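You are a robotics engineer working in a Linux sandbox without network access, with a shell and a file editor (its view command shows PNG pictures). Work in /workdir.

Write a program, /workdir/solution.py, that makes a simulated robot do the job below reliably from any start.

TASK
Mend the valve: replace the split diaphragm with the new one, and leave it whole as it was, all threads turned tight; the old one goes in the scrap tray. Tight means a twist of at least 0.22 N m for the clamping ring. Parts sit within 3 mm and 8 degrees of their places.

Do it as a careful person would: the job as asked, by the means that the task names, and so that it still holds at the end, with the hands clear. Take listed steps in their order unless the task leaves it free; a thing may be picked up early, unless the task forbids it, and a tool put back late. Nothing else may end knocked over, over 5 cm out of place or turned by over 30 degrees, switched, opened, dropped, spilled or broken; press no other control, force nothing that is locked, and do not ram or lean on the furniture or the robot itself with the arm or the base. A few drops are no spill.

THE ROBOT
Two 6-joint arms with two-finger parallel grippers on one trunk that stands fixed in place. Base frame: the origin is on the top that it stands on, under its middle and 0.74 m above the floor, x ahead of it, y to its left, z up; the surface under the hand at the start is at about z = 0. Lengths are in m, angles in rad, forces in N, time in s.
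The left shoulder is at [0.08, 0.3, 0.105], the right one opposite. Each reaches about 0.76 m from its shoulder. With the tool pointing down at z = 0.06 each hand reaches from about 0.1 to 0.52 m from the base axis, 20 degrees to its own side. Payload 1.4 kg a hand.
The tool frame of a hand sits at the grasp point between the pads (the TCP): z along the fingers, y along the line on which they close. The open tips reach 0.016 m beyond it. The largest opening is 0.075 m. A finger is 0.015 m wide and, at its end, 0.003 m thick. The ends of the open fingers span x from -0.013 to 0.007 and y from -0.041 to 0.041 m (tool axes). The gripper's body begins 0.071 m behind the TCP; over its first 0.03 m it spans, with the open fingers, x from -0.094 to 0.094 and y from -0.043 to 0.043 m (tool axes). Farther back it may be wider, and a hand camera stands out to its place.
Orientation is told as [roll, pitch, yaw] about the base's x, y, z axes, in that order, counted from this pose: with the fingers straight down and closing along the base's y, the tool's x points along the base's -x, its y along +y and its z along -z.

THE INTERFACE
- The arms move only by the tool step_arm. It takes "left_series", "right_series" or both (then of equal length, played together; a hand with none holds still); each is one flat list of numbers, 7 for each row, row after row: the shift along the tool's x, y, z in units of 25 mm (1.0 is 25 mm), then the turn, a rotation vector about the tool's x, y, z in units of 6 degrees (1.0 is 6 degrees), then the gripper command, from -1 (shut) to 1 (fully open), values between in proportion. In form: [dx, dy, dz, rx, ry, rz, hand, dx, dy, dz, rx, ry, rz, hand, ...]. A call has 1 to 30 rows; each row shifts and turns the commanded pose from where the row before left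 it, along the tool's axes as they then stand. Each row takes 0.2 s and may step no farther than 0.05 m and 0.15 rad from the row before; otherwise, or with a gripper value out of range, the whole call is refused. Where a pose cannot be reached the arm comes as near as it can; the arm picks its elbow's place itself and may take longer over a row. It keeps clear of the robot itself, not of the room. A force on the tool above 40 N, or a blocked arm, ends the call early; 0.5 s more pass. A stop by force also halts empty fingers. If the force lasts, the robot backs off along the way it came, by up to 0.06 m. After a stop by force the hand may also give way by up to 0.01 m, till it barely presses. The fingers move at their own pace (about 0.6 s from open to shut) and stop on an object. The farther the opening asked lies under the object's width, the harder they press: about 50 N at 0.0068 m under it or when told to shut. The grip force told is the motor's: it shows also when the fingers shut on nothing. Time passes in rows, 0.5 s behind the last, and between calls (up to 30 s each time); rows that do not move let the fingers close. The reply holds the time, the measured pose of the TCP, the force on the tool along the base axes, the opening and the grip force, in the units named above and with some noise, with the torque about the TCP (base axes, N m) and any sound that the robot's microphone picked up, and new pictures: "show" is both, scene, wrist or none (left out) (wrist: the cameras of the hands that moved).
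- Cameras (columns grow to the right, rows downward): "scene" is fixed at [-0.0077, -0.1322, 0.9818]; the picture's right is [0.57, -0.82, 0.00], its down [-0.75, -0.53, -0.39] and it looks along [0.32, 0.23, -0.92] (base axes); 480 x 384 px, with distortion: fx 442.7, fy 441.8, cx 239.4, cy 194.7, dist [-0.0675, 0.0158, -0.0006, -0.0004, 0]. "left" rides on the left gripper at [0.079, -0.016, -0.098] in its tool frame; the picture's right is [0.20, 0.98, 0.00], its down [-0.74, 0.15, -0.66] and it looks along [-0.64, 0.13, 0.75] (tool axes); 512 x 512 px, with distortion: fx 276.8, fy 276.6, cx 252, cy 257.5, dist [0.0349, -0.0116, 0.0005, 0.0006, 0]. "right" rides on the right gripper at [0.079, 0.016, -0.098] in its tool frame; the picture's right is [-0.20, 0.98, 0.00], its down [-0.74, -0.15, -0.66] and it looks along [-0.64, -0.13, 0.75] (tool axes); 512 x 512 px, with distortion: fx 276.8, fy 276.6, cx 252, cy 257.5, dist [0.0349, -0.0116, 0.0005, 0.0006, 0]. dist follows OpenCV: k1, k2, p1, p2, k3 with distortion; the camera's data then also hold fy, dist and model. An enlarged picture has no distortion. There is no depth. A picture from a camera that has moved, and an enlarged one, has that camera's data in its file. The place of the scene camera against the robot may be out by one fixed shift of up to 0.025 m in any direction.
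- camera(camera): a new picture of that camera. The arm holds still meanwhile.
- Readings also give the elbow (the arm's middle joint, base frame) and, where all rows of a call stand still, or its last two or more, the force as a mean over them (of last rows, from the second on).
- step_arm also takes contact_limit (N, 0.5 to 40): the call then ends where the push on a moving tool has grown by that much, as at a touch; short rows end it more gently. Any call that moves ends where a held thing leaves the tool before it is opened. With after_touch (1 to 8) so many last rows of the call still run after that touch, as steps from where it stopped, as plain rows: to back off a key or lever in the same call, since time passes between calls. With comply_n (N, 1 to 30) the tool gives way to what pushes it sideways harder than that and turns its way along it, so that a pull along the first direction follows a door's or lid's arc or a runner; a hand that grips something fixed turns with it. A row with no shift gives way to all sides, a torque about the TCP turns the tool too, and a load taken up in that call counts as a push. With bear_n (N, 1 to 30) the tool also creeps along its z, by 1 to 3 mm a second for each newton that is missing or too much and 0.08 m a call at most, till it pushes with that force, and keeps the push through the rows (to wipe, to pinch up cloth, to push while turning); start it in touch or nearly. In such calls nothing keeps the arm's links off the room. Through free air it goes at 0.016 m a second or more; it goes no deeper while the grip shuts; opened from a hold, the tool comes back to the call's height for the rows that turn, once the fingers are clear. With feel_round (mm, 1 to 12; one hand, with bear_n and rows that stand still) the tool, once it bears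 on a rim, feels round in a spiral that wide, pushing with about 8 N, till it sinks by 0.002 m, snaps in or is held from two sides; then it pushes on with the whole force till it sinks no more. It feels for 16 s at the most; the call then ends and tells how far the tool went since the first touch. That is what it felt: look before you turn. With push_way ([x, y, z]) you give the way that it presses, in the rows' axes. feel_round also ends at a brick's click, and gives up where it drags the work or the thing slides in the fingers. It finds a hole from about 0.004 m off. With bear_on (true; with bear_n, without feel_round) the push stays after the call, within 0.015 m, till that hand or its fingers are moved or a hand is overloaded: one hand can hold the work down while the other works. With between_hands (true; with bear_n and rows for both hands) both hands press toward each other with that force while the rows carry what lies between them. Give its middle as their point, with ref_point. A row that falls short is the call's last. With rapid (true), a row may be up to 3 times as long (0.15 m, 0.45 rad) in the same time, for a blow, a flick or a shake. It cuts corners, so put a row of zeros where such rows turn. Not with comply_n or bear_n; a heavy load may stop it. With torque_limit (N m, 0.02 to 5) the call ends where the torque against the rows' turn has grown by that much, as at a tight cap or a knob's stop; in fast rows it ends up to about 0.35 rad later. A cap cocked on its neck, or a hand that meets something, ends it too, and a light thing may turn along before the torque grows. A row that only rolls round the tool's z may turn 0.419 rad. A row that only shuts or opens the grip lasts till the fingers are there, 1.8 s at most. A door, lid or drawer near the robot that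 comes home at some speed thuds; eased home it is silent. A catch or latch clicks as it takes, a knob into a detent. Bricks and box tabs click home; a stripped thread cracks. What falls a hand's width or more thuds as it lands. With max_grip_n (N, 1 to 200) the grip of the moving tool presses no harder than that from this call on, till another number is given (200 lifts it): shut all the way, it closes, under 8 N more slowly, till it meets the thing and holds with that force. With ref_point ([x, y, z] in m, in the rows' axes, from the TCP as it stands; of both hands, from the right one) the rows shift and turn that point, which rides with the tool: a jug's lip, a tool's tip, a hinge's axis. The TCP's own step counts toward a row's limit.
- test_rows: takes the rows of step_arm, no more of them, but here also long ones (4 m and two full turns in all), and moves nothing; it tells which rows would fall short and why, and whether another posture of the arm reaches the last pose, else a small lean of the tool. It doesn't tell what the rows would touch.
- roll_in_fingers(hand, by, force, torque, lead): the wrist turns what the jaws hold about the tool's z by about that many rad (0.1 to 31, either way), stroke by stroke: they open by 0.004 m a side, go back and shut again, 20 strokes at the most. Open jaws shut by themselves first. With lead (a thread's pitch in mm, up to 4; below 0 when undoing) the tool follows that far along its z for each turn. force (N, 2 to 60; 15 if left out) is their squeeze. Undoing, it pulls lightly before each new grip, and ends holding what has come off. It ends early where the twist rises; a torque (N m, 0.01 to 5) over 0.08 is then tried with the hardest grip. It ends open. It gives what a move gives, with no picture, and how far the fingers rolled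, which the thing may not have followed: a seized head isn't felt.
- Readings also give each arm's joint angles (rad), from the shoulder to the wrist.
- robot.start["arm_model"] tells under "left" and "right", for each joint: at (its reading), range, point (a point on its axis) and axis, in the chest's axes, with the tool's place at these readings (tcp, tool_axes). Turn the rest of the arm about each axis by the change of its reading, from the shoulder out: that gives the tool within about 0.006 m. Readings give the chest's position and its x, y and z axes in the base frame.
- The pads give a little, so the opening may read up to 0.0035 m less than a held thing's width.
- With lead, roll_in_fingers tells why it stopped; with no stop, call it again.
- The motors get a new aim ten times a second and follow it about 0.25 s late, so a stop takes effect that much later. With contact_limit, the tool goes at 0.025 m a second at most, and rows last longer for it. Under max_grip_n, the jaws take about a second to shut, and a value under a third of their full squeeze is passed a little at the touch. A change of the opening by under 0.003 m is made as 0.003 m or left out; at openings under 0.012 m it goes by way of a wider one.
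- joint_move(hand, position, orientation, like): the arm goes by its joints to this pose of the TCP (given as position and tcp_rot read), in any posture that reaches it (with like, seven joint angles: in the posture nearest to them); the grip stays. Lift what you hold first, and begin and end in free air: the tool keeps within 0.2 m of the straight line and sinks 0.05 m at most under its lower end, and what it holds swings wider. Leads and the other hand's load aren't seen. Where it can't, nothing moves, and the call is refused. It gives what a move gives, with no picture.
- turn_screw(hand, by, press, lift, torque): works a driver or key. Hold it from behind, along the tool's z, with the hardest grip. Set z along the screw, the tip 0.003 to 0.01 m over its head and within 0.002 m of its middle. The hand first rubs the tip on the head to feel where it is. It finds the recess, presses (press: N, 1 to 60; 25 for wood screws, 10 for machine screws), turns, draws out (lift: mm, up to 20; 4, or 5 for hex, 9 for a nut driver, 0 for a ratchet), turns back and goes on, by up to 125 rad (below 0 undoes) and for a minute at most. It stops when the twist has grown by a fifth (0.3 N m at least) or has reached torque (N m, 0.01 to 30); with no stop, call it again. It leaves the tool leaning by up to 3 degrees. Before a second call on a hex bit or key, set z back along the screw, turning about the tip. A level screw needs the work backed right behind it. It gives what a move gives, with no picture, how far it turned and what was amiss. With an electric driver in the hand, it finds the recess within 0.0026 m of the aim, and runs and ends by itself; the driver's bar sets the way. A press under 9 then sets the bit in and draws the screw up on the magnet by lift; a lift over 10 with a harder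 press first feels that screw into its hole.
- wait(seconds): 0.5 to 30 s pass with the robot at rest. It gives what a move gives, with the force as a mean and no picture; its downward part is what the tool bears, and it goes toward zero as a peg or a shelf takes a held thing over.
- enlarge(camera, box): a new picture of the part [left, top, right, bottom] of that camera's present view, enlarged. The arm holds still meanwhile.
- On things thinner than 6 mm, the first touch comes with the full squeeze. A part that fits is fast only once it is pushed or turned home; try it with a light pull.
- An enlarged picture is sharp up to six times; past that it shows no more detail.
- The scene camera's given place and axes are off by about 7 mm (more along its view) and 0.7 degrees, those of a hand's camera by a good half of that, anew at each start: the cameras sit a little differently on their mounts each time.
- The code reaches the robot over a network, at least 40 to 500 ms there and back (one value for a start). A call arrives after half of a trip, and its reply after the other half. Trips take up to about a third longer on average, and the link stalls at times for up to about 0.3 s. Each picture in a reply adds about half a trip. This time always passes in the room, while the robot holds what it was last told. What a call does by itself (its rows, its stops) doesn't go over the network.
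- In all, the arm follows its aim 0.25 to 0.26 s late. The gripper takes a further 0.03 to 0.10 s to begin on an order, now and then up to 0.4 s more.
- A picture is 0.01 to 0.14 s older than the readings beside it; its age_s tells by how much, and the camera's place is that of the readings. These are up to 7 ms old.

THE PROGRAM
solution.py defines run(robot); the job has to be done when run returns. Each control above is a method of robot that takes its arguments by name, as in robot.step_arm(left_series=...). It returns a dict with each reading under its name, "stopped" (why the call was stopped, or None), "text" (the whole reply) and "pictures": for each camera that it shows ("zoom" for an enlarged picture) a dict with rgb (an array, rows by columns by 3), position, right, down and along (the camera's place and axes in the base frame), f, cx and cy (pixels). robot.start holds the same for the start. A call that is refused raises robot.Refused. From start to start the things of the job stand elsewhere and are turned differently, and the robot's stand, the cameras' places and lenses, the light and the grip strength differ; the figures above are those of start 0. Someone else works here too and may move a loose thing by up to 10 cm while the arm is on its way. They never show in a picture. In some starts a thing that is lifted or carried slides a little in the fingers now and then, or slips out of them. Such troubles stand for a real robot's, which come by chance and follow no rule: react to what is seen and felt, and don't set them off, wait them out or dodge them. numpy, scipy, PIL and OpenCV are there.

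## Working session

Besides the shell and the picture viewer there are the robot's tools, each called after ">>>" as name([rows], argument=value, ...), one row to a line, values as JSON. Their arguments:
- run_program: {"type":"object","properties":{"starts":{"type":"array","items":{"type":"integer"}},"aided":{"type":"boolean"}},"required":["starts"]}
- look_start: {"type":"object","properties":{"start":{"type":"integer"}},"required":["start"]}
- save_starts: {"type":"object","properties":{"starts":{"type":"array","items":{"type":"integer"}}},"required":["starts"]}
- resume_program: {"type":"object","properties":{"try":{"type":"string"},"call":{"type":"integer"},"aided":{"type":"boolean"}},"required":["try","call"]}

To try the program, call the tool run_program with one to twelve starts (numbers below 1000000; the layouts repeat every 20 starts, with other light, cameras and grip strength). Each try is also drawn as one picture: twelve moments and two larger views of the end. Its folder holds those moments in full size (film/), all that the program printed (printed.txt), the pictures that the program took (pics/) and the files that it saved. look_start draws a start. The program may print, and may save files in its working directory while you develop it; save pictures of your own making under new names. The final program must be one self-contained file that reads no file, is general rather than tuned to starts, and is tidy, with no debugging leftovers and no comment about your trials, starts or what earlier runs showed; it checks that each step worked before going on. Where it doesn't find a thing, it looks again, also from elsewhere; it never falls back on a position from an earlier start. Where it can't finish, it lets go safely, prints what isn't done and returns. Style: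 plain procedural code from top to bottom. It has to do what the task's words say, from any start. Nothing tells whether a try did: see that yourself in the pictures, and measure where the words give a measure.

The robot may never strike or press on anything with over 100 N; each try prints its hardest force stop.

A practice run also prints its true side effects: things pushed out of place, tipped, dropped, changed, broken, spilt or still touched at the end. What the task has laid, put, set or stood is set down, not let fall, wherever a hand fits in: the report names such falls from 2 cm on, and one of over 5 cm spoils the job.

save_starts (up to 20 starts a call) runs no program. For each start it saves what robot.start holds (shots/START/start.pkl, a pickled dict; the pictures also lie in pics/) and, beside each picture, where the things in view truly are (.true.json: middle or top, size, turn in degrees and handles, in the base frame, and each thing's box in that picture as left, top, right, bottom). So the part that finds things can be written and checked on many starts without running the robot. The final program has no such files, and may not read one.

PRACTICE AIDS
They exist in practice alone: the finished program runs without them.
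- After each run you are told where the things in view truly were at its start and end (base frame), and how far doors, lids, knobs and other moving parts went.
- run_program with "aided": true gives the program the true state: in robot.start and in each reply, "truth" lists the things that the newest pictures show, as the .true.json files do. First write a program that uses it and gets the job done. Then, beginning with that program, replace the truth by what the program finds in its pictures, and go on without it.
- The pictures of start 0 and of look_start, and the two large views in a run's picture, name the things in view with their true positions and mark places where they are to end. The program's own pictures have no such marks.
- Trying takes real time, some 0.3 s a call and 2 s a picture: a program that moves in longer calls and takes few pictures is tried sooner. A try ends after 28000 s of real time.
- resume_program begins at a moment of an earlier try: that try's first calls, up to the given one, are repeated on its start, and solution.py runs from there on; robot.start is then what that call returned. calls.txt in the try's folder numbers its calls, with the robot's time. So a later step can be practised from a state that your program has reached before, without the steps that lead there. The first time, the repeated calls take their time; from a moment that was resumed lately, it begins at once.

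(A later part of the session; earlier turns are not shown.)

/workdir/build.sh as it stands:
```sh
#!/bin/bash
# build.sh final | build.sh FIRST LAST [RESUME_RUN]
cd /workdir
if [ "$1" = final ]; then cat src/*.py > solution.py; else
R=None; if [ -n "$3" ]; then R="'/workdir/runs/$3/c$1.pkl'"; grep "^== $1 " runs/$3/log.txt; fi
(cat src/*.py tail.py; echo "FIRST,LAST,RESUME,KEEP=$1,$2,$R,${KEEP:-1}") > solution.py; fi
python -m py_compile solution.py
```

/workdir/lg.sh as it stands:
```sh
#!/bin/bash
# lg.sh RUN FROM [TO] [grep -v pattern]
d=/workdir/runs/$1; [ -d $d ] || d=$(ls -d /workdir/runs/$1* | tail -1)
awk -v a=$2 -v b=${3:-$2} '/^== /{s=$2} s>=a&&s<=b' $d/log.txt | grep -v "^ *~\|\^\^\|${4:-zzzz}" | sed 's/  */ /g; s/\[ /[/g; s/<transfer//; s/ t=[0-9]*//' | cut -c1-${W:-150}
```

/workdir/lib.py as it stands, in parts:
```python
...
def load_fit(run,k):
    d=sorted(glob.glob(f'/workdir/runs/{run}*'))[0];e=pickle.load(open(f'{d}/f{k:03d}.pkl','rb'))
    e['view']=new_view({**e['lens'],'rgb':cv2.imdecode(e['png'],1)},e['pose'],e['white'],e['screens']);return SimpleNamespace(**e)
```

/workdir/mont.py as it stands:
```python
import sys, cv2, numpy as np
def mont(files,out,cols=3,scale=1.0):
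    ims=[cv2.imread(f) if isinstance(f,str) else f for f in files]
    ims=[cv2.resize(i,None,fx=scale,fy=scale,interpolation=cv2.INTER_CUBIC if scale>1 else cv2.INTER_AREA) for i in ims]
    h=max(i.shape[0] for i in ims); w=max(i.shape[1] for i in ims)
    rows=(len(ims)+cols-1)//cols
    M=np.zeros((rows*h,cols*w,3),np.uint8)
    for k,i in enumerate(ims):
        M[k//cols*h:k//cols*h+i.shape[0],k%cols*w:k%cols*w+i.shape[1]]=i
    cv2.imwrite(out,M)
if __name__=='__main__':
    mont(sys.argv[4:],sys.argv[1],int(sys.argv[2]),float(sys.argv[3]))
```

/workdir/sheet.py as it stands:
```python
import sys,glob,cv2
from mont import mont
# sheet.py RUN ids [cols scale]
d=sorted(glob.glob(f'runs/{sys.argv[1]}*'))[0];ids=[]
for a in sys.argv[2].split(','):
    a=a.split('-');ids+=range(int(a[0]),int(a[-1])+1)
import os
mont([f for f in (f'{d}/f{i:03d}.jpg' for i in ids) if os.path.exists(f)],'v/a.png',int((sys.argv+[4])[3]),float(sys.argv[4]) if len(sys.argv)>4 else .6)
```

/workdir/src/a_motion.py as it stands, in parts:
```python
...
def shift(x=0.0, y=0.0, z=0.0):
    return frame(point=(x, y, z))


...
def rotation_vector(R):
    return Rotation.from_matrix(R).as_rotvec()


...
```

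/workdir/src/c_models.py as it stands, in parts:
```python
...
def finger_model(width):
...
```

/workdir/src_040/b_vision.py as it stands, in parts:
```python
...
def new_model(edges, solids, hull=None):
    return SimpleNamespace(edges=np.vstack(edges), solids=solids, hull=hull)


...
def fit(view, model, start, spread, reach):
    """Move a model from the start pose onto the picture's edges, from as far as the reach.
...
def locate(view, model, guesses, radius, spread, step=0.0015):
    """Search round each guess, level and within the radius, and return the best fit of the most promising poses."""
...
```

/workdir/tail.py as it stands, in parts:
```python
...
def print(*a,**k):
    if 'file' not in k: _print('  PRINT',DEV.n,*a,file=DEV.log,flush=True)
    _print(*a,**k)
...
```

```bash
cd /workdir && W=200 ./lg.sh 043_start129 11 11 "settle" | tail -22; W=200 ./lg.sh 043_start130 16 16 "settle" | grep -n "check_seated\|PRINT\|descend put\|measure_held"; W=200 ./lg.sh 044_start134 12 12 "settle" | head -50
```

```text
 descend take<scrap_old [] 1.7 n=265 tip=[242.4 0.4 62.7] F=[0.16, 0.01, 0.73] Tz=0.02 w=28.3 pull=[4 27 7 -11 9 -5]
 set_fingers take<scrap_old [0] n=267 tip=[242.2 1.9 61.3] F=[-0.14, 0.51, 0.97] Tz=0.02 w=9.7 pull=[4 23 5 10 7 -3]
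 move lift<take err=[0.2 0.2 0.7] n=268 tip=[242.7 1.7 67.7] F=[0.11, 0.16, -1.03] Tz=0.01 w=9.7 pull=[4 -12 -24 11 7 -4]
 fit 66 n=269 measure_held<take share=0.62 at=[245.4 -1.1 64.5] tilt=0.001 off=[2.7 -2.8 8.8 -3.3 -0.9 -0. ]
 move travel<discard err=[1.9 -7.5 16.2] n=270 tip=[243.6 -213.4 96. ] F=[-0.28, 2.19, -0.45] Tz=-0.01 w=9.7 pull=[8 14 51 -7 8 -9]
 fit 67 n=272 measure_held<discard share=0.94 at=[241. -208.8 98.4] tilt=0.348 off=[-2.6 4.6 14.4 1.1 0.4 -0. ]
 move travel<set_down err=[-2.3 8.4 -4. ] n=273 tip=[234.4 -231.8 45.2] F=[-0.22, 2.51, -0.24] Tz=0.0 w=9.7 pull=[9 44 -49 -7 8 -10]
 move set_down<discard err=[1.8 -5.8 9.8] n=274 tip=[238.5 -246. 37.9] F=[0.48, -0.13, 0.69] Tz=0.01 w=9.7 pull=[6 30 9 -22 4 -12]
 move descend<set_down err=[0.8 -2.2 -0.1] n=275 tip=[237.5 -242.4 32.5] F=[-0.12, -0.49, 0.2] Tz=0.01 w=9.7 pull=[6 27 -4 9 6 -7]
 move descend<set_down err=[0.8 -1.2 2.5] n=276 tip=[237.5 -241.4 30.2] F=[0.89, -2.28, 0.05] Tz=-0.02 w=9.7 pull=[6 -16 9 -24 8 7]
 move descend<set_down err=[0.9 -2.9 5. ] n=277 tip=[237.6 -243.2 27.7] F=[0.99, -2.95, 0.32] Tz=-0.03 w=9.7 pull=[5 -14 13 -21 2 6]
 move descend<set_down err=[0.2 -1.7 3.1] n=278 tip=[236.9 -241.9 20.7] F=[0.72, -1.41, 0.11] Tz=0.0 w=9.7 pull=[6 -4 4 -20 7 4]
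 move descend<set_down err=[0.8 -3.1 5.2] n=279 tip=[237.5 -243.3 17.9] F=[0.86, -1.99, 0.03] Tz=0.01 w=9.7 pull=[5 -5 14 -22 8 3]
 move descend<set_down err=[1. -4.4 9. ] n=280 tip=[237.7 -244.7 16.7] F=[1.11, -2.37, 2.44] Tz=0.0 w=9.7 pull=[5 5 7 -14 9 3]
 move descend<set_down err=[1.4 -6.3 13.3] n=281 tip=[238.1 -246.5 15.9] F=[-0.03, 0.04, 8.7] Tz=-0.03 w=9.7 pull=[4 42 18 -19 8 1]
 descend set_down<discard [] 5.4 n=281 tip=[238.1 -246.5 15.9] F=[-0.03, 0.04, 8.7] Tz=-0.03 w=9.7 pull=[4 42 18 -19 8 1]
 relax let_go<set_down [] n=282 tip=[238.1 -247.2 16.7] F=[0.32, -0.53, 3.47] Tz=0.0 w=9.7 pull=[3 8 16 -10 7 -1]
 set_fingers let_go<set_down [0.0257] n=283 tip=[235. -236.6 29.1] F=[0.56, -1.41, 0.75] Tz=0.01 w=25.5 pull=[4 12 -5 -4 8 -2]
 move let_go<set_down err=[-2.7 7.8 -16.8] n=284 tip=[232.3 -228.8 40.9] F=[-1.0, 3.7, -1.06] Tz=-0.01 w=25.5 pull=[4 31 -25 13 7 1]
 move travel<find err=[0.1 1.9 -3.4] n=285 tip=[232.4 -226.9 59.3] F=[-1.34, 3.86, -1.04] Tz=0.0 w=74.7 pull=[4 36 -29 17 4 1]
 move travel<find err=[2.3 -2.9 0.3] n=286 tip=[226.3 -206.5 98. ] F=[0.04, 0.21, 0.36] Tz=0.0 w=74.7 pull=[5 42 -41 40 2 4]
 fit 68 n=287 measure_part<find share=0.93 at=[236.6 -248.9 10.3] tilt=0.006 off=[0.3 -7.4 0.6 -6.2 0.7 -0. ]
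14: fit 111 n=523 measure_held<take share=0.84 at=[328. 454.9 25. ] tilt=0.014 off=[-0. 0.5 11.6 13.9 5. -0.2]
17: fit 112 n=527 measure_held<put_on share=0.80 at=[192.1 76.5 117.9] tilt=0.021 off=[0.2 0.3 12.1 0.9 -0.4 -0. ]
30: descend put_on<install [] 0.8 n=543 tip=[195.3 72.9 59.8] F=[-0.68, 0.1, 9.79] Tz=-0.05 w=36.8 pull=[-2 23 31 -41 0 15]
35: fit 115 n=548 measure_part<check_seated share=0.85 at=[194.7 72.8 60.2] tilt=0.004 off=[-0.6 -0.2 1.2 -3.9 1.7 0. ]
36: PRINT 548 Trying to put the coil on: it does not sit in its place
53: fit 120 n=564 measure_held<take share=0.79 at=[194.9 73.3 119.1] tilt=0.010 off=[0.1 0.4 11.6 4. -0.4 0. ]
55: fit 121 n=566 measure_held<put_on share=0.79 at=[196.4 73.1 119.6] tilt=0.007 off=[-0. -0. 12. 0.6 -0.2 0. ]
68: descend put_on<install [] 0.6 n=580 tip=[194.4 73. 59.6] F=[0.68, -0.06, 10.51] Tz=0.02 w=37.2 pull=[-1 21 38 -46 -7 21]
73: fit 124 n=585 measure_part<check_seated share=0.80 at=[195.3 73.3 60.1] tilt=0.013 off=[0. 0.4 1.1 -11.6 5.1 0. ]
== 12 put the new diaphragm in call 250 real 0
 move travel<check_on err=[0.5 -1.7 1.1] n=251 tip=[256.3 -116.6 111.1] F=[-1.73, 3.21, -1.42] Tz=-0.03 w=74.6 pull=[0 -14 52 -24 4 3]
 move travel<check_on err=[-1.9 -0.5 -3.6] n=253 tip=[225.8 359.8 106.4] F=[1.39, 0.3, 0.77] Tz=-0.03 w=74.6 pull=[-21 -13 16 6 -9 -5]
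 fit 67 n=254 measure_part<check_on share=0.94 at=[227.6 362.3 3.7] tilt=0.011 off=[-0.2 2. 0.4 8.8 6.2 -0. ]
 move travel<check_on err=[-12.9 -4.2 -7.3] n=255 tip=[277.9 446.4 117.1] F=[-1.16, -1.19, -0.93] Tz=0.04 w=74.6 pull=[-13 16 -18 6 -14 -15]
 fit 68 n=256 measure_part<check_on share=0.90 at=[290. 451.6 5.1] tilt=0.017 off=[-0.8 1. -1.3 9.3 13.8 -0. ]
 move travel<check_on err=[0.1 1.2 -1.7] n=257 tip=[235.4 445.5 86.5] F=[1.52, 0.63, 0.43] Tz=0.01 w=74.6 pull=[-17 -19 17 -16 -18 -12]
 fit 69 n=258 measure_part<check_on share=0.73 at=[234.8 445.8 6.6] tilt=0.008 off=[-0.4 1.5 -0.7 2.2 7.6 0. ]
 move travel<check_on err=[-3.6 -3.6 -2. ] n=259 tip=[302.5 393.5 100.8] F=[-1.33, -0.53, -0.79] Tz=0.01 w=74.6 pull=[2 22 -24 9 -14 -2]
 fit 70 n=260 measure_part<check_on share=0.35 at=[301.4 402.3 21.7] tilt=1.072 off=[-4.7 5.3 15.5 1412. 147.5 2318.5]
 PRINT 260 Looking for the coil: it is not seen where it was
 move travel<hunt err=[-0.6 0.2 3.3] n=261 tip=[277.5 386.4 153.3] F=[-0.08, -0.49, -0.79] Tz=0.0 w=74.6 pull=[-16 -11 -11 2 9 -21]
 fit 71 n=262 hunt<check_neighbours share=0.82 at=[280.4 361.9 5.5] tilt=0.240 off=[2.9 9.4 1.5 214.1 -126.5 -896.2]
 fit 72 n=262 hunt<check_neighbours share=0.59 at=[288.1 454.6 15.6] tilt=0.574 off=[15.6 12.1 11.6 560.6 -147.4 -472.6]
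 fit 73 n=262 hunt<check_neighbours share=0.39 at=[289. 462.4 31.9] tilt=1.826 off=[-18.5 4.9 27.9 1809.6 290.5 237.2]
 fit 74 n=262 hunt<check_neighbours share=0.38 at=[373.3 378.1 33.2] tilt=2.080 off=[0.8 8.1 33.2 1507.5 -1679. -1007.3]
 fit 75 n=262 hunt<check_neighbours share=0.38 at=[209.6 367.6 23. ] tilt=1.574 off=[-25.4 0.1 19. 1476.8 644.3 642. ]
 fit 76 n=262 hunt<check_neighbours share=0.49 at=[317.7 299.4 39.4] tilt=2.066 off=[17.7 -5.6 35.4 1493.8 -1683.3 -1034.4]
 fit 77 n=262 hunt<check_neighbours share=0.33 at=[213. 430.2 18. ] tilt=1.198 off=[3. -14.8 14. 552.2 1388.1 2035.7]
 fit 78 n=262 hunt<check_neighbours share=0.30 at=[313.4 288.1 24.6] tilt=1.601 off=[30.9 3.1 20.6 1035.2 -1496.3 -1451.5]
 fit 79 n=262 hunt<check_neighbours share=0.44 at=[228.3 447.5 15.5] tilt=0.984 off=[15.8 -25. 11.5 142.9 1456.8 2730. ]
 fit 80 n=262 hunt<check_neighbours share=0.08 at=[352.7 540.2 15.6] tilt=0.881 off=[25.2 20.2 15.6 844.4 -306.9 -651.6]
 fit 81 n=262 hunt<check_neighbours share=0.34 at=[304. 252.5 21.1] tilt=1.208 off=[-13.5 5. 17.1 1208.3 11.1 7.6]
 fit 82 n=262 hunt<check_neighbours share=0.41 at=[173.4 492. 20.5] tilt=1.160 off=[13.4 -3. 16.5 94.3 1661.2 2532.6]
 fit 83 n=263 measure_part<hunt share=0.89 at=[272.7 356.6 40.2] tilt=3.120 off=[-7.6 -5.4 34.7 2644.3 -1275.3 149.2]
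 move travel<check_on err=[0.9 -2.5 -2.7] n=264 tip=[294.1 290.3 85.5] F=[0.05, 0.22, 0.69] Tz=0.01 w=74.6 pull=[-2 7 16 -11 -9 -22]
 fit 84 n=265 measure_part<check_on share=0.90 at=[293.6 292. 5. ] tilt=0.000 off=[0.4 -0.7 -1.6 -0.4 -0.3 0. ]
 move travel<take err=[1.3 -0.1 -0.8] n=266 tip=[295.4 290.2 109.2] F=[-0.1, 0.11, -1.03] Tz=0.01 w=27.7 pull=[-4 -22 -9 5 -9 -17]
 move travel<take err=[0.2 -1.4 -0.1] n=267 tip=[227.9 360.7 109.9] F=[1.2, -0.13, 0.84] Tz=-0.03 w=27.7 pull=[-22 -19 17 3 12 -2]
 move take<install err=[-1.5 0.1 -0.8] n=268 tip=[226.2 362.3 49. ] F=[0.11, -0.28, 0.61] Tz=-0.01 w=27.7 pull=[-21 3 19 -20 7 -22]
 fit 85 n=269 measure_part<take share=0.96 at=[226.8 364.3 3.8] tilt=0.011 off=[-0.8 2.1 0.1 9.9 5.8 -0. ]
 move descend<take err=[-1. -1.6 -0.6] n=272 tip=[225.9 362.4 36.5] F=[-0.06, 0.56, 0.77] Tz=-0.01 w=27.7 pull=[-7 9 13 -19 -9 -9]
 move descend<take err=[-1.2 -0.1 -0.8] n=273 tip=[225.7 364. 24.3] F=[0.06, -0.57, 0.95] Tz=0.0 w=27.7 pull=[-25 3 16 -19 -11 -28]
 descend take<install [] 1.5 n=273 tip=[225.7 364. 24.3] F=[0.06, -0.57, 0.95] Tz=0.0 w=27.7 pull=[-25 3 16 -19 -11 -28]
 set_fingers take<install [0] n=275 tip=[226.6 364.3 23.3] F=[0.43, -0.92, 3.8] Tz=0.04 w=9.6 pull=[-19 1 19 -17 -10 -17]
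 move lift<take err=[-2.1 -1. -2.3] n=276 tip=[224.6 363.3 26.5] F=[0.51, -0.81, -1.5] Tz=0.02 w=9.6 pull=[-22 -10 -22 7 -11 -21]
 fit 86 n=277 measure_held<take share=0.99 at=[224.7 362.3 27.1] tilt=0.012 off=[0.2 -1. 12.6 3.4 2. 0. ]
 move travel<put_on err=[-1.7 0.2 -1.5] n=278 tip=[223. 362.5 98.4] F=[-0.78, -0.38, -1.23] Tz=0.0 w=9.6 pull=[-17 8 -18 6 -7 -17]
 move travel<put_on err=[4.1 -0. 1.3] n=279 tip=[336.5 99.9 101. ] F=[-1.99, 1.15, -0.86] Tz=0.02 w=9.6 pull=[4 3 -8 -15 -15 -17]
 fit 87 n=280 measure_held<put_on share=0.99 at=[336.5 99.8 101. ] tilt=0.011 off=[-0. -0.1 12. -2.9 0.2 -0. ]
 fit 88 n=281 closely<measure_valve share=1.00 at=[331.3 97.7 -1. ] tilt=0.003 off=[-1.1 -2.2 -1. -1.4 2.8 -2.4]
 move put_on<install err=[1. -1.5 2.5] n=282 tip=[333.4 98.4 55.5] F=[0.18, 0.22, 0.97] Tz=-0.01 w=9.6 pull=[0 7 25 -17 -16 -2]
 move descend<put_on err=[0.7 -0.3 0.5] n=284 tip=[333.1 99.6 47.6] F=[0.24, 0.1, 0.58] Tz=0.04 w=9.6 pull=[-2 4 25 -17 -13 -15]
 move descend<put_on err=[0.4 0.1 2.2] n=285 tip=[332.8 100. 43.3] F=[0.2, 0.06, 0.32] Tz=0.02 w=9.6 pull=[-2 3 26 -20 -10 1]
 move descend<put_on err=[1. 0.3 7.7] n=286 tip=[333.5 100.2 42.7] F=[-0.21, -0.08, 9.16] Tz=0.03 w=9.6 pull=[-2 16 39 -37 -11 -1]
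 descend put_on<install [] 0.7 n=286 tip=[333.5 100.2 42.7] F=[-0.21, -0.08, 9.16] Tz=0.03 w=9.6 pull=[-2 16 39 -37 -11 -1]
 relax let_go<put_on [] n=287 tip=[334.2 100.9 43.5] F=[-1.1, -0.05, 3.35] Tz=-0.01 w=9.6 pull=[-11 -4 7 -7 -5 -7]
 set_fingers let_go<put_on [0.025599999999999998] n=288 tip=[335.3 100.7 62.5] F=[-0.53, 0.15, 0.33] Tz=-0.02 w=25.4 pull=[-11 -4 8 -7 -7 -8]
 move let_go<put_on err=[1. -0.1 -4.5] n=289 tip=[336.3 100.5 87.2] F=[-0.03, -0.32, -0.9] Tz=0.03 w=25.4 pull=[-9 -30 -10 9 -5 -8]
 fit 89 n=290 closely<measure_valve share=0.98 at=[333.7 101.8 1.4] tilt=0.003 off=[1.3 1.9 1.4 -2. -2.6 7.8]
```

```bash
cd /workdir && rm -rf src_044 && cp -r src src_044 && ./build.sh 0 18
```

```text
(no output)
```

>>> run_program(starts=[136,137,138,139,140,141,142,143,144,145,146,147], aided=true)

```text
start 136: the program ran to its end; ended at 1184 s after 623 calls; force stops 0; side effects: none; picture: runs/045_start136/film.png
truly, at the start (base frame, m): returned valve body middle [0.402, 0.082, 0.024], turned -55.0 degrees; new diaphragm middle [0.258, 0.244, 0.019], turned -92.0 degrees; solenoid coil middle [0.405, 0.084, 0.077], turned -55.0 degrees; clamping ring middle [0.402, 0.082, 0.049], turned -55.0 degrees; coil cap middle [0.402, 0.082, 0.104], turned -55.0 degrees; scrap tray top [0.299, -0.141, 0.004], turned -118.0 degrees; valve repair tray middle [0.32, 0.323, 0.006], turned -92.0 degrees; scrap tray middle [0.299, -0.141, 0.014], turned -118.0 degrees; solenoid valve leaflet middle [0.622, 0.027, 0.133], turned -91.0 degrees
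truly, at the end (base frame, m): returned valve body middle [0.402, 0.082, 0.024], turned -55.0 degrees; core tube middle [0.402, 0.081, 0.077], turned -55.0 degrees; solenoid coil middle [0.405, 0.084, 0.077], turned -53.0 degrees; clamping ring middle [0.402, 0.082, 0.049], turned 120.0 degrees; coil cap middle [0.402, 0.081, 0.104], turned -55.0 degrees; split diaphragm middle [0.297, -0.111, 0.018], turned -82.0 degrees; scrap tray top [0.299, -0.141, 0.004], turned -118.0 degrees; valve repair tray middle [0.32, 0.323, 0.006], turned -92.0 degrees; scrap tray middle [0.299, -0.141, 0.014], turned -118.0 degrees; solenoid valve leaflet middle [0.622, 0.027, 0.133], turned -91.0 degrees
Looking for the ring: it is not seen where it was
The ring was turned tight with 0.38 N m.
calls 623 real 921

start 137: the program ran to its end; ended at 1282 s after 596 calls; force stops 0; side effects: none; picture: runs/045_start137/film.png
truly, at the start (base frame, m): returned valve body middle [0.303, 0.153, 0.024], turned -41.0 degrees; new diaphragm middle [0.301, 0.459, 0.019], turned 143.0 degrees; solenoid coil middle [0.306, 0.155, 0.077], turned -41.0 degrees; clamping ring middle [0.303, 0.153, 0.049], turned -41.0 degrees; coil cap middle [0.303, 0.153, 0.104], turned -41.0 degrees; scrap tray top [0.331, -0.108, 0.004], turned -119.0 degrees; valve repair tray middle [0.328, 0.465, 0.006], turned -81.0 degrees; scrap tray middle [0.331, -0.108, 0.014], turned -119.0 degrees; solenoid valve leaflet middle [0.596, 0.143, 0.133], turned -96.0 degrees
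truly, at the end (base frame, m): returned valve body middle [0.303, 0.153, 0.024], turned -41.0 degrees; solenoid coil middle [0.306, 0.156, 0.077], turned -39.0 degrees; clamping ring middle [0.303, 0.153, 0.049], turned -19.0 degrees; coil cap middle [0.304, 0.152, 0.104], turned -41.0 degrees; split diaphragm middle [0.332, -0.081, 0.018], turned -63.0 degrees; scrap tray top [0.331, -0.108, 0.004], turned -119.0 degrees; valve repair tray middle [0.328, 0.465, 0.006], turned -81.0 degrees; solenoid valve leaflet middle [0.596, 0.143, 0.133], turned -96.0 degrees; scrap tray middle [0.331, -0.108, 0.014], turned -119.0 degrees
Trying to take the coil off: stopped in row 10 (left hand): the held thing left the tool; the commanded pose is now the measured one
Looking for the coil: it is not seen where it was
The ring was turned tight with 0.36 N m.
calls 596 real 943

start 138: the program ran to its end; ended at 1420 s after 711 calls; force stops 0; side effects: none; picture: runs/045_start138/film.png
truly, at the start (base frame, m): returned valve body middle [0.275, 0.189, 0.024], turned -73.0 degrees; solenoid coil middle [0.279, 0.19, 0.077], turned -73.0 degrees; clamping ring middle [0.275, 0.189, 0.049], turned -73.0 degrees; coil cap middle [0.275, 0.189, 0.104], turned -73.0 degrees; scrap tray top [0.205, -0.057, 0.004], turned -114.0 degrees; solenoid valve leaflet middle [0.526, 0.219, 0.133], turned -89.0 degrees; valve repair tray middle [0.211, 0.483, 0.006], turned -95.0 degrees; scrap tray middle [0.205, -0.057, 0.014], turned -114.0 degrees
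truly, at the end (base frame, m): returned valve body middle [0.275, 0.189, 0.024], turned -73.0 degrees; new diaphragm middle [0.275, 0.189, 0.056], turned -157.0 degrees; core tube middle [0.275, 0.189, 0.077], turned -73.0 degrees; solenoid coil middle [0.278, 0.19, 0.077], turned -75.0 degrees; clamping ring middle [0.275, 0.189, 0.049], turned -51.0 degrees; coil cap middle [0.275, 0.189, 0.104], turned -73.0 degrees; split diaphragm middle [0.189, -0.08, 0.018], turned -118.0 degrees; scrap tray top [0.205, -0.057, 0.004], turned -114.0 degrees; solenoid valve leaflet middle [0.526, 0.219, 0.133], turned -89.0 degrees; valve repair tray middle [0.211, 0.483, 0.006], turned -95.0 degrees; scrap tray middle [0.205, -0.057, 0.014], turned -114.0 degrees
Trying to put the new diaphragm in: it is not seen where it was
Looking for the new diaphragm: it is not seen where it was
The ring was turned tight with 0.35 N m.
Trying to put the coil on: it does not sit in its place
calls 711 real 1028

start 139: the program ran to its end; ended at 1296 s after 585 calls; force stops 0; side effects: none; picture: runs/045_start139/film.png
truly, at the start (base frame, m): returned valve body middle [0.348, 0.1, 0.024], turned -125.0 degrees; new diaphragm middle [0.337, 0.347, 0.019], turned 140.0 degrees; solenoid coil middle [0.351, 0.098, 0.077], turned -125.0 degrees; clamping ring middle [0.348, 0.1, 0.049], turned -125.0 degrees; coil cap middle [0.348, 0.1, 0.104], turned -125.0 degrees; scrap tray top [0.332, -0.122, 0.004], turned -124.0 degrees; valve repair tray middle [0.309, 0.382, 0.006], turned -79.0 degrees; solenoid valve leaflet middle [0.564, 0.168, 0.133], turned -92.0 degrees; scrap tray middle [0.332, -0.122, 0.014], turned -124.0 degrees
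truly, at the end (base frame, m): returned valve body middle [0.348, 0.1, 0.024], turned -125.0 degrees; solenoid coil middle [0.351, 0.099, 0.077], turned -124.0 degrees; clamping ring middle [0.348, 0.1, 0.049], turned -100.0 degrees; coil cap middle [0.348, 0.1, 0.104], turned -126.0 degrees; split diaphragm middle [0.335, -0.1, 0.018], turned -147.0 degrees; scrap tray top [0.332, -0.122, 0.004], turned -124.0 degrees; valve repair tray middle [0.309, 0.382, 0.006], turned -79.0 degrees; solenoid valve leaflet middle [0.564, 0.168, 0.133], turned -92.0 degrees; scrap tray middle [0.332, -0.122, 0.014], turned -124.0 degrees
Looking for the coil: it is not seen where it was
The ring was turned tight with 0.34 N m.
calls 585 real 933

start 140: the program ran to its end; ended at 1149 s after 611 calls; force stops 0; side effects: none; picture: runs/045_start140/film.png
truly, at the start (base frame, m): returned valve body middle [0.198, 0.054, 0.024], turned -145.0 degrees; new diaphragm middle [0.281, 0.202, 0.019], turned 41.0 degrees; solenoid coil middle [0.2, 0.051, 0.077], turned -145.0 degrees; clamping ring middle [0.198, 0.054, 0.049], turned -145.0 degrees; coil cap middle [0.198, 0.054, 0.104], turned -145.0 degrees; scrap tray top [0.306, -0.139, 0.004], turned -61.0 degrees; valve repair tray middle [0.298, 0.293, 0.006], turned -94.0 degrees; scrap tray middle [0.306, -0.139, 0.014], turned -61.0 degrees; solenoid valve leaflet middle [0.603, 0.131, 0.133], turned -94.0 degrees
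truly, at the end (base frame, m): returned valve body middle [0.198, 0.054, 0.024], turned -145.0 degrees; solenoid coil middle [0.2, 0.052, 0.077], turned -144.0 degrees; clamping ring middle [0.198, 0.054, 0.049], turned -119.0 degrees; coil cap middle [0.199, 0.055, 0.104], turned -145.0 degrees; split diaphragm middle [0.278, -0.123, 0.018], turned -148.0 degrees; scrap tray top [0.306, -0.139, 0.004], turned -61.0 degrees; valve repair tray middle [0.298, 0.293, 0.006], turned -94.0 degrees; solenoid valve leaflet middle [0.603, 0.131, 0.133], turned -94.0 degrees; scrap tray middle [0.306, -0.139, 0.014], turned -61.0 degrees
The ring was turned tight with 0.35 N m.
Trying to put the coil on: it is not seen where it was
Looking for the coil: it is not seen where it was
calls 611 real 901

start 141: the program ran to its end; ended at 1297 s after 618 calls; force stops 0; side effects: none; picture: runs/045_start141/film.png
truly, at the start (base frame, m): returned valve body middle [0.281, 0.124, 0.024], turned -76.0 degrees; new diaphragm middle [0.325, 0.375, 0.019], turned 85.0 degrees; solenoid coil middle [0.284, 0.125, 0.077], turned -76.0 degrees; clamping ring middle [0.281, 0.124, 0.049], turned -76.0 degrees; coil cap middle [0.281, 0.124, 0.104], turned -76.0 degrees; valve repair tray middle [0.303, 0.4, 0.006], turned -78.0 degrees; scrap tray middle [0.339, -0.08, 0.014], turned -82.0 degrees; solenoid valve leaflet middle [0.579, 0.09, 0.133], turned -80.0 degrees
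truly, at the end (base frame, m): returned valve body middle [0.281, 0.124, 0.024], turned -76.0 degrees; solenoid coil middle [0.284, 0.124, 0.077], turned -77.0 degrees; clamping ring middle [0.281, 0.124, 0.049], turned -53.0 degrees; coil cap middle [0.281, 0.124, 0.104], turned -76.0 degrees; split diaphragm middle [0.319, -0.058, 0.018], turned -92.0 degrees; scrap tray top [0.339, -0.08, 0.004], turned -82.0 degrees; valve repair tray middle [0.303, 0.4, 0.006], turned -78.0 degrees; solenoid valve leaflet middle [0.579, 0.09, 0.133], turned -80.0 degrees; scrap tray middle [0.339, -0.08, 0.014], turned -82.0 degrees
The ring was turned tight with 0.36 N m.
calls 618 real 943

start 142: the program ran to its end; ended at 1341 s after 611 calls; force stops 0; side effects: none; picture: runs/045_start142/film.png
truly, at the start (base frame, m): returned valve body middle [0.223, 0.108, 0.024], turned -63.0 degrees; new diaphragm middle [0.285, 0.361, 0.019], turned 56.0 degrees; solenoid coil middle [0.226, 0.11, 0.077], turned -63.0 degrees; clamping ring middle [0.223, 0.108, 0.049], turned -63.0 degrees; coil cap middle [0.223, 0.108, 0.104], turned -63.0 degrees; scrap tray top [0.369, -0.112, 0.004], turned -109.0 degrees; valve repair tray middle [0.317, 0.378, 0.006], turned -98.0 degrees; solenoid valve leaflet middle [0.587, 0.232, 0.133], turned -95.0 degrees; scrap tray middle [0.369, -0.112, 0.014], turned -109.0 degrees
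truly, at the end (base frame, m): returned valve body middle [0.223, 0.108, 0.024], turned -63.0 degrees; solenoid coil middle [0.226, 0.11, 0.077], turned -63.0 degrees; clamping ring middle [0.223, 0.108, 0.049], turned -45.0 degrees; coil cap middle [0.223, 0.108, 0.104], turned -63.0 degrees; split diaphragm middle [0.361, -0.082, 0.018], turned -65.0 degrees; scrap tray top [0.369, -0.112, 0.004], turned -109.0 degrees; valve repair tray middle [0.317, 0.378, 0.006], turned -98.0 degrees; solenoid valve leaflet middle [0.587, 0.232, 0.133], turned -95.0 degrees; scrap tray middle [0.369, -0.112, 0.014], turned -109.0 degrees
Trying to take the coil off: stopped in row 8 (left hand): the held thing left the tool; the commanded pose is now the measured one
Looking for the coil: it is not seen where it was
The ring was turned tight with 0.37 N m.
calls 611 real 983

start 143: the program ran to its end; ended at 1103 s after 600 calls; force stops 0; side effects: none; picture: runs/045_start143/film.png
truly, at the start (base frame, m): returned valve body middle [0.291, 0.114, 0.024], turned -105.0 degrees; new diaphragm middle [0.309, 0.26, 0.019], turned -44.0 degrees; solenoid coil middle [0.295, 0.113, 0.077], turned -105.0 degrees; clamping ring middle [0.291, 0.114, 0.049], turned -105.0 degrees; coil cap middle [0.291, 0.114, 0.104], turned -105.0 degrees; scrap tray top [0.334, -0.111, 0.004], turned -91.0 degrees; valve repair tray middle [0.337, 0.356, 0.006], turned -92.0 degrees; scrap tray middle [0.334, -0.111, 0.014], turned -91.0 degrees; solenoid valve leaflet middle [0.609, 0.058, 0.133], turned -89.0 degrees
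truly, at the end (base frame, m): returned valve body middle [0.291, 0.114, 0.024], turned -105.0 degrees; solenoid coil middle [0.295, 0.113, 0.077], turned -105.0 degrees; clamping ring middle [0.291, 0.114, 0.049], turned -81.0 degrees; coil cap middle [0.291, 0.114, 0.104], turned -105.0 degrees; split diaphragm middle [0.318, -0.084, 0.018], turned -122.0 degrees; scrap tray top [0.334, -0.111, 0.004], turned -91.0 degrees; valve repair tray middle [0.337, 0.356, 0.006], turned -92.0 degrees; scrap tray middle [0.334, -0.111, 0.014], turned -91.0 degrees; solenoid valve leaflet middle [0.609, 0.058, 0.133], turned -89.0 degrees
The ring was turned tight with 0.35 N m.
calls 600 real 840

start 144: the program ran to its end; ended at 1391 s after 616 calls; force stops 0; side effects: none; picture: runs/045_start144/film.png
truly, at the start (base frame, m): returned valve body middle [0.343, 0.201, 0.024], turned -115.0 degrees; new diaphragm middle [0.32, 0.403, 0.019], turned 50.0 degrees; solenoid coil middle [0.347, 0.199, 0.077], turned -115.0 degrees; clamping ring middle [0.343, 0.201, 0.049], turned -115.0 degrees; coil cap middle [0.343, 0.201, 0.104], turned -115.0 degrees; scrap tray top [0.361, -0.027, 0.004], turned -58.0 degrees; valve repair tray middle [0.342, 0.496, 0.006], turned -104.0 degrees; solenoid valve leaflet middle [0.626, 0.174, 0.133], turned -89.0 degrees; scrap tray middle [0.361, -0.027, 0.014], turned -58.0 degrees
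truly, at the end (base frame, m): returned valve body middle [0.343, 0.201, 0.024], turned -115.0 degrees; solenoid coil middle [0.347, 0.199, 0.077], turned -114.0 degrees; clamping ring middle [0.343, 0.201, 0.049], turned -93.0 degrees; coil cap middle [0.344, 0.2, 0.104], turned -99.0 degrees; split diaphragm middle [0.334, -0.014, 0.018], turned -145.0 degrees; scrap tray top [0.361, -0.027, 0.004], turned -58.0 degrees; valve repair tray middle [0.342, 0.496, 0.006], turned -104.0 degrees; solenoid valve leaflet middle [0.626, 0.174, 0.133], turned -89.0 degrees; scrap tray middle [0.361, -0.027, 0.014], turned -58.0 degrees
The ring was turned tight with 0.35 N m.
Trying to put the cap on: it is not seen where it was
Looking for the cap: it is not seen where it was
calls 616 real 990

start 145: the program ran to its end; ended at 1276 s after 623 calls; force stops 0; side effects: none; picture: runs/045_start145/film.png
truly, at the start (base frame, m): returned valve body middle [0.354, 0.085, 0.024], turned -95.0 degrees; new diaphragm middle [0.334, 0.234, 0.019], turned -91.0 degrees; solenoid coil middle [0.358, 0.084, 0.077], turned -95.0 degrees; clamping ring middle [0.354, 0.085, 0.049], turned -95.0 degrees; coil cap middle [0.354, 0.085, 0.104], turned -95.0 degrees; scrap tray top [0.315, -0.194, 0.004], turned -95.0 degrees; valve repair tray middle [0.33, 0.324, 0.006], turned -96.0 degrees; scrap tray middle [0.315, -0.194, 0.014], turned -95.0 degrees; solenoid valve leaflet middle [0.565, 0.15, 0.133], turned -90.0 degrees
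truly, at the end (base frame, m): returned valve body middle [0.354, 0.084, 0.024], turned -95.0 degrees; new diaphragm middle [0.354, 0.085, 0.056], turned -121.0 degrees; core tube middle [0.354, 0.085, 0.077], turned -95.0 degrees; solenoid coil middle [0.357, 0.085, 0.077], turned -95.0 degrees; clamping ring middle [0.354, 0.084, 0.049], turned -73.0 degrees; coil cap middle [0.354, 0.085, 0.104], turned -95.0 degrees; split diaphragm middle [0.309, -0.175, 0.018], turned -121.0 degrees; scrap tray top [0.315, -0.194, 0.004], turned -95.0 degrees; valve repair tray middle [0.33, 0.324, 0.006], turned -96.0 degrees; scrap tray middle [0.315, -0.194, 0.014], turned -95.0 degrees; solenoid valve leaflet middle [0.565, 0.15, 0.133], turned -90.0 degrees
Trying to put the new diaphragm in: it is not seen where it was
Looking for the new diaphragm: it is not seen where it was
The ring was turned tight with 0.34 N m.
calls 623 real 955

start 146: the program ran to its end; ended at 24 s after 11 calls; force stops 0; side effects: none; picture: runs/045_start146/film.png
truly, at the start (base frame, m): returned valve body middle [0.274, 0.144, 0.024], turned -148.0 degrees; new diaphragm middle [0.307, 0.296, 0.019], turned -154.0 degrees; solenoid coil middle [0.276, 0.141, 0.077], turned -148.0 degrees; clamping ring middle [0.274, 0.144, 0.049], turned -148.0 degrees; coil cap middle [0.274, 0.144, 0.104], turned -148.0 degrees; solenoid valve leaflet middle [0.564, 0.286, 0.133], turned -88.0 degrees; valve repair tray middle [0.294, 0.393, 0.006], turned -76.0 degrees; scrap tray middle [0.358, -0.106, 0.014], turned -62.0 degrees
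truly, at the end (base frame, m): returned valve body middle [0.274, 0.144, 0.024], turned -148.0 degrees; new diaphragm middle [0.307, 0.296, 0.019], turned -154.0 degrees; solenoid coil middle [0.276, 0.141, 0.077], turned -148.0 degrees; clamping ring middle [0.274, 0.144, 0.049], turned -148.0 degrees; coil cap middle [0.274, 0.144, 0.104], turned -148.0 degrees; valve repair tray middle [0.294, 0.393, 0.006], turned -76.0 degrees; solenoid valve leaflet middle [0.564, 0.286, 0.133], turned -88.0 degrees; scrap tray middle [0.358, -0.106, 0.014], turned -62.0 degrees
FAILED 1 calibrate the hand's camera Trouble("the hand's camera does not show the fingers clearly")
calls 11 real 11

start 147: the program ran to its end; ended at 1159 s after 598 calls; force stops 0; side effects: none; picture: runs/045_start147/film.png
truly, at the start (base frame, m): returned valve body middle [0.276, 0.147, 0.024], turned -145.0 degrees; new diaphragm middle [0.305, 0.415, 0.019], turned 134.0 degrees; solenoid coil middle [0.278, 0.144, 0.077], turned -145.0 degrees; clamping ring middle [0.276, 0.147, 0.049], turned -145.0 degrees; coil cap middle [0.276, 0.147, 0.104], turned -145.0 degrees; scrap tray top [0.312, -0.077, 0.004], turned -109.0 degrees; solenoid valve leaflet middle [0.583, 0.154, 0.133], turned -80.0 degrees; valve repair tray middle [0.295, 0.467, 0.006], turned -79.0 degrees; scrap tray middle [0.312, -0.077, 0.014], turned -109.0 degrees
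truly, at the end (base frame, m): returned valve body middle [0.276, 0.147, 0.024], turned -145.0 degrees; solenoid coil middle [0.278, 0.144, 0.077], turned -146.0 degrees; clamping ring middle [0.276, 0.147, 0.049], turned -125.0 degrees; coil cap middle [0.276, 0.147, 0.104], turned -146.0 degrees; split diaphragm middle [0.304, -0.05, 0.018], turned -165.0 degrees; scrap tray top [0.312, -0.077, 0.004], turned -109.0 degrees; valve repair tray middle [0.295, 0.467, 0.006], turned -79.0 degrees; solenoid valve leaflet middle [0.583, 0.154, 0.133], turned -80.0 degrees; scrap tray middle [0.312, -0.077, 0.014], turned -109.0 degrees
The ring was turned tight with 0.37 N m.
calls 598 real 885
```

```bash
cd /workdir && W=200 ./lg.sh 045_start146 0 2; python sheet.py 045_start146 1,2,3,4 2 1.0; grep -h "calibrate_camera" runs/04[035]_start*/log.txt runs/03[67]_start*/log.txt | grep fit | awk '{print $5,$6,$7,$8,$9,$10,$11,$12,$13,$14,$15,$16,$17}' | sort | head -40
```

```text
== 0 draw the right hand back call 0 real 0
 move make_room<attempt err=[-2.6 -0.8 -0.7] n=1 tip=[247.4 -460.8 124.3] F=[1.34, -0.74, 0.61] Tz=0.0 w=75.0 pull=[-1 -17 14 -14 8 -2]
== 1 calibrate the hand's camera call 1 real 1
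 move calibrate_camera<attempt err=[-0.1 -0.7 0.3] n=2 tip=[189.9 408.8 150.3] F=[1.29, 0.15, 0.79] Tz=0.01 w=75.0 pull=[-14 -10 13 11 4 -16]
 fit 1 n=3 calibrate_camera<attempt share=0.81 at=[188. 403.9 155.8] tilt=3.037 off=[-2.1 -5. 7.4 -0.6 -0. 0.2]
 move calibrate_camera<attempt err=[1.4 -2.6 -2.4] n=4 tip=[231.2 305.8 147.6] F=[-0.19, 0.39, 0.46] Tz=0.0 w=75.0 pull=[-2 2 11 -9 0 1]
 fit 2 n=5 calibrate_camera<attempt share=0.80 at=[226.7 303.3 153.3] tilt=3.052 off=[-4.9 -2.6 7.6 -0.5 0.4 0.2]
 move calibrate_camera<attempt err=[-1.6 1.1 -1.3] n=6 tip=[223.4 188.1 148.7] F=[-0.97, 1.12, -1.47] Tz=-0.04 w=75.0 pull=[4 11 -25 -9 9 8]
 fit 3 n=7 calibrate_camera<attempt share=0.80 at=[216.6 189.8 158.5] tilt=3.045 off=[-7.1 1.9 11.7 0.5 -0.4 -0.3]
 move calibrate_camera<attempt err=[-0.7 1. 2.5] n=8 tip=[253.8 -2. 152.5] F=[-1.67, 2.39, -1.69] Tz=0.02 w=75.0 pull=[4 24 -33 17 9 -11]
 fit 4 n=9 calibrate_camera<attempt share=0.79 at=[248. 2.3 162.2] tilt=3.031 off=[-5.9 4.5 11.6 0.3 -0.7 -0.3]
 move calibrate_camera<attempt err=[-1.3 3.2 -2.7] n=10 tip=[335. 420. 147.3] F=[1.95, 0.13, 1.06] Tz=-0.01 w=75.0 pull=[-9 -21 14 -10 -7 -11]
 fit 5 n=11 calibrate_camera<attempt share=0.77 at=[331.8 415.8 153. ] tilt=3.052 off=[-3.6 -4.2 7.6 -0.6 0.2 0.2]
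Traceback (most recent call last):
 File "solution.py", line 1776, in run
 try: attempt(job,name,step,*args)
 File "solution.py", line 1640, in attempt
 return step(job, *arguments)
 File "solution.py", line 869, in calibrate_camera
 raise Trouble("the hand's camera does not show the fingers clearly")
<run_path>.Trouble: the hand's camera does not show the fingers clearly

 PRINT 11 FAILED 1 calibrate the hand's camera Trouble("the hand's camera does not show the fingers clearly")
end call 11
 PRINT 11 calls 11 real 11
share=0.77 at=[331.8 415.8 153. ] tilt=3.052 off=[-3.6 -4.2 7.6 -0.6 0.2 0.2] 
share=0.79 at=[248. 2.3 162.2] tilt=3.031 off=[-5.9 4.5 11.6 0.3 -0.7 -0.3]  
share=0.80 at=[216.6 189.8 158.5] tilt=3.045 off=[-7.1 1.9 11.7 0.5 -0.4 -0.3]  
share=0.80 at=[226.7 303.3 153.3] tilt=3.052 off=[-4.9 -2.6 7.6 -0.5 0.4 0.2]  
share=0.81 at=[188. 403.9 155.8] tilt=3.037 off=[-2.1 -5. 7.4 -0.6 -0. 0.2]  
share=0.82 at=[189.4 412.2 151.3] tilt=3.037 off=[ 0.2 2.2 3.5 -0.5 -0.5 0.3] 
share=0.87 at=[184.3 409.3 152.4] tilt=3.043 off=[-4.9 -0.6 5.4 -0.4 -0.5 0.2]  
share=0.93 at=[193.2 411.9 154.5] tilt=3.038 off=[ 4. 2.3 6.8 -0.4 -0.4 0.1] 
share=0.94 at=[190.3 411.8 155.9] tilt=3.036 off=[ 0.9 1.4 7. 0.6 0.5 -0.3] 
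share=0.96 at=[184.5 408.5 157.4] tilt=3.038 off=[-4.3 -2.2 9.4 -0.6 -0.6 0.3]  
share=0.96 at=[187.5 406.3 152.4] tilt=3.042 off=[-2. -2.7 5. 0.5 0.5 -0.3]  
share=0.96 at=[233.1 308.9 148.3] tilt=3.052 off=[ 2.5 1.7 1.3 -0.8 -0.1 0.4] 
share=0.97 at=[190.1 416.2 151.3] tilt=3.035 off=[ 0.6 5.5 3. 0.2 0. -0.1] 
share=0.97 at=[195.7 418.2 145.4] tilt=3.040 off=[ 6.6 7.6 -3.3 -0.3 -0.5 0.2] 
share=0.98 at=[187.5 400.2 163.4] tilt=3.036 off=[ -1.9 -10.1 14.5 -0.3 0.4 0. ]
share=0.99 at=[188.8 406.3 156.8] tilt=3.037 off=[-1.3 -4.3 9.9 0.4 0.6 -0.3]  
share=0.99 at=[188.9 415.3 157.2] tilt=3.040 off=[ 0.7 2.4 10.4 0.3 0.6 -0.2] 
share=0.99 at=[189.5 407.6 164. ] tilt=3.037 off=[ 1.5 -1.7 14.8 -0.8 -0.7 0.4]
share=0.99 at=[190.4 416.9 149.5] tilt=3.038 off=[ 1.6 5.8 1.5 -0.3 -0.4 0.1] 
share=0.99 at=[190.5 415. 147.9] tilt=3.039 off=[ 1.4 5.1 -0.4 0.3 0.5 -0.2] 
share=0.99 at=[193.1 411.8 148.2] tilt=3.043 off=[ 3.7 1.9 0.5 0.7 0.6 -0.4] 
share=0.99 at=[193.4 416. 149.4] tilt=3.036 off=[ 4.3 5.6 0.1 0.5 0.5 -0.3] 
share=1.00 at=[182.8 405.6 159.1] tilt=3.039 off=[-6.4 -4.2 9.5 0.6 0.6 -0.4]  
share=1.00 at=[184.6 407.4 158.4] tilt=3.044 off=[-4.1 -2.3 10.2 -0.7 -0.4 0.4]  
share=1.00 at=[184.9 407.9 158.8] tilt=3.041 off=[-4.8 -2.2 11.8 -0.3 0.5 -0.1]  
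share=1.00 at=[185.2 410.6 164.7] tilt=3.036 off=[-3.7 -0.4 15.4 -0.7 -0.2 0.2]  
share=1.00 at=[185.6 407.9 157.8] tilt=3.035 off=[-4.6 -2.7 10. -0.2 -0. 0. ] 
share=1.00 at=[185.6 411.8 157.3] tilt=3.041 off=[-3.8 2. 9.4 -0.6 -0.2 0.2]  
share=1.00 at=[186.6 410.3 157.7] tilt=3.034 off=[-3. 1.2 9.2 0.6 0.6 -0.3]  
share=1.00 at=[187.2 415.3 151.7] tilt=3.036 off=[-1.6 2.8 3.9 -0.7 -0.4 0.4]  
share=1.00 at=[188.3 410.5 154.1] tilt=3.039 off=[ 0.1 0.9 5.9 -0.6 0.3 0.1] 
share=1.00 at=[188.5 417.4 152.5] tilt=3.043 off=[-0.5 6.6 4.4 -0.5 0.2 0.1]  
share=1.00 at=[188.6 405.6 164.8] tilt=3.041 off=[-0.7 -4. 17. -0.5 -0.2 0.2]  
share=1.00 at=[188.6 408.6 156.9] tilt=3.039 off=[-0. -0.4 8.9 0.3 0.6 -0.2]  
share=1.00 at=[188.9 402.3 157.3] tilt=3.040 off=[-0.1 -7.3 9. 0.3 0.1 -0.2]  
share=1.00 at=[188.9 406.3 157.3] tilt=3.041 off=[-0.9 -4.2 9.2 -0.5 0.2 0.1]  
share=1.00 at=[189. 408.6 158.7] tilt=3.044 off=[-0.4 -0.9 10.3 0.3 0.6 -0.2]  
share=1.00 at=[189.1 407.5 153.2] tilt=3.039 off=[-0.2 -1. 4.8 -0.5 0.2 0.1]  
share=1.00 at=[189.4 406.6 154.1] tilt=3.039 off=[ 0.2 -3.9 6.6 -0.6 0.3 0.1] 
share=1.00 at=[189.5 409.8 156. ] tilt=3.040 off=[ 1.3 -0.2 8.1 -0.4 -0.4 0.2]
```

View /workdir/v/a.png

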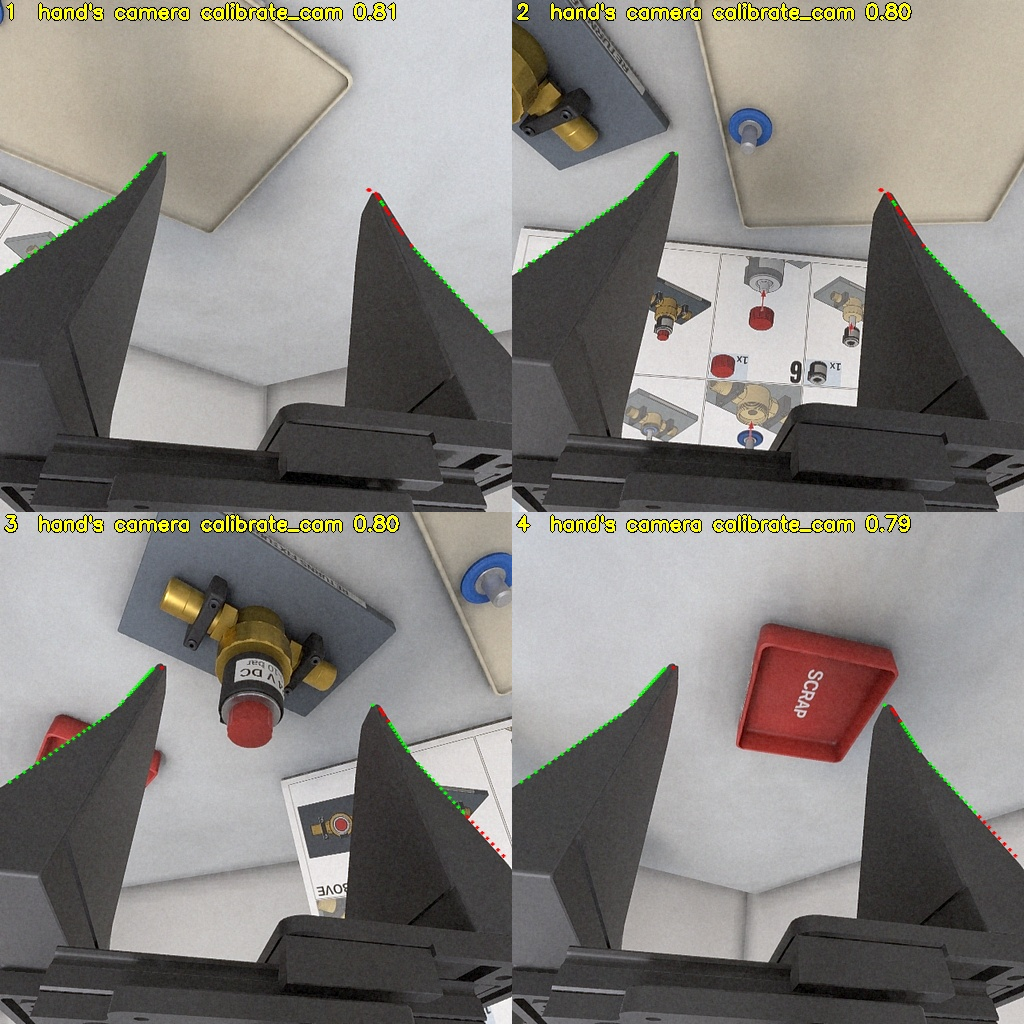

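```bash
cd /workdir && cat lib.py py | head -40; cat > /tmp/c1.py <<'EOF'
from lib import *
import glob,re
fingers=finger_model(0.075); M=new_model([fingers.edges],[])
for k in range(1,6):
    view,d=load_fit('045_start146',k)[:2] if isinstance(load_fit('045_start146',k),tuple) else (None,None)
    tool=shift(z=0.009)@d['guess']
    for rot in (0.002,0.004,0.008,0.02):
        guesses=[shift(z=z)@tool for z in np.arange(-3,4)*0.003]
        T,share,score=locate(view,M,guesses,0.009,[0.004]*3+[rot]*3)
        T2,share2,score2=fit(view,M,T,[0.004]*3+[rot]*3,0.002)
        o=inv(tool)@T;o2=inv(tool)@T2
        print(k,rot,round(share,2),np.round(o[:3,3]*1e3,1),np.round(rotation_vector(o[:3,:3])*1e3,1),'| refit',round(share2,2),np.round(o2[:3,3]*1e3,1),np.round(rotation_vector(o2[:3,:3])*1e3,1))
EOF
./py /tmp/c1.py
```

```text
import glob,pickle,sys,os,time,json
for _f in sorted(glob.glob('/workdir/src/*.py')): exec(compile(open(_f).read(),_f,'exec'))
np.set_printoptions(precision=4,suppress=True,linewidth=200,legacy='1.25')
from mont import mont
exec(open('/workdir/draw.py').read())
def load_fit(run,k):
    d=sorted(glob.glob(f'/workdir/runs/{run}*'))[0];e=pickle.load(open(f'{d}/f{k:03d}.pkl','rb'))
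    e['view']=new_view({**e['lens'],'rgb':cv2.imdecode(e['png'],1)},e['pose'],e['white'],e['screens']);return SimpleNamespace(**e)
#!/bin/bash
cd /workdir; PYTHONPATH=/workdir:$PYTHONPATH python "$@"Traceback (most recent call last):
  File "/tmp/c1.py", line 6, in <module>
    tool=shift(z=0.009)@d['guess']
                        ~^^^^^^^^^
TypeError: 'NoneType' object is not subscriptable
```

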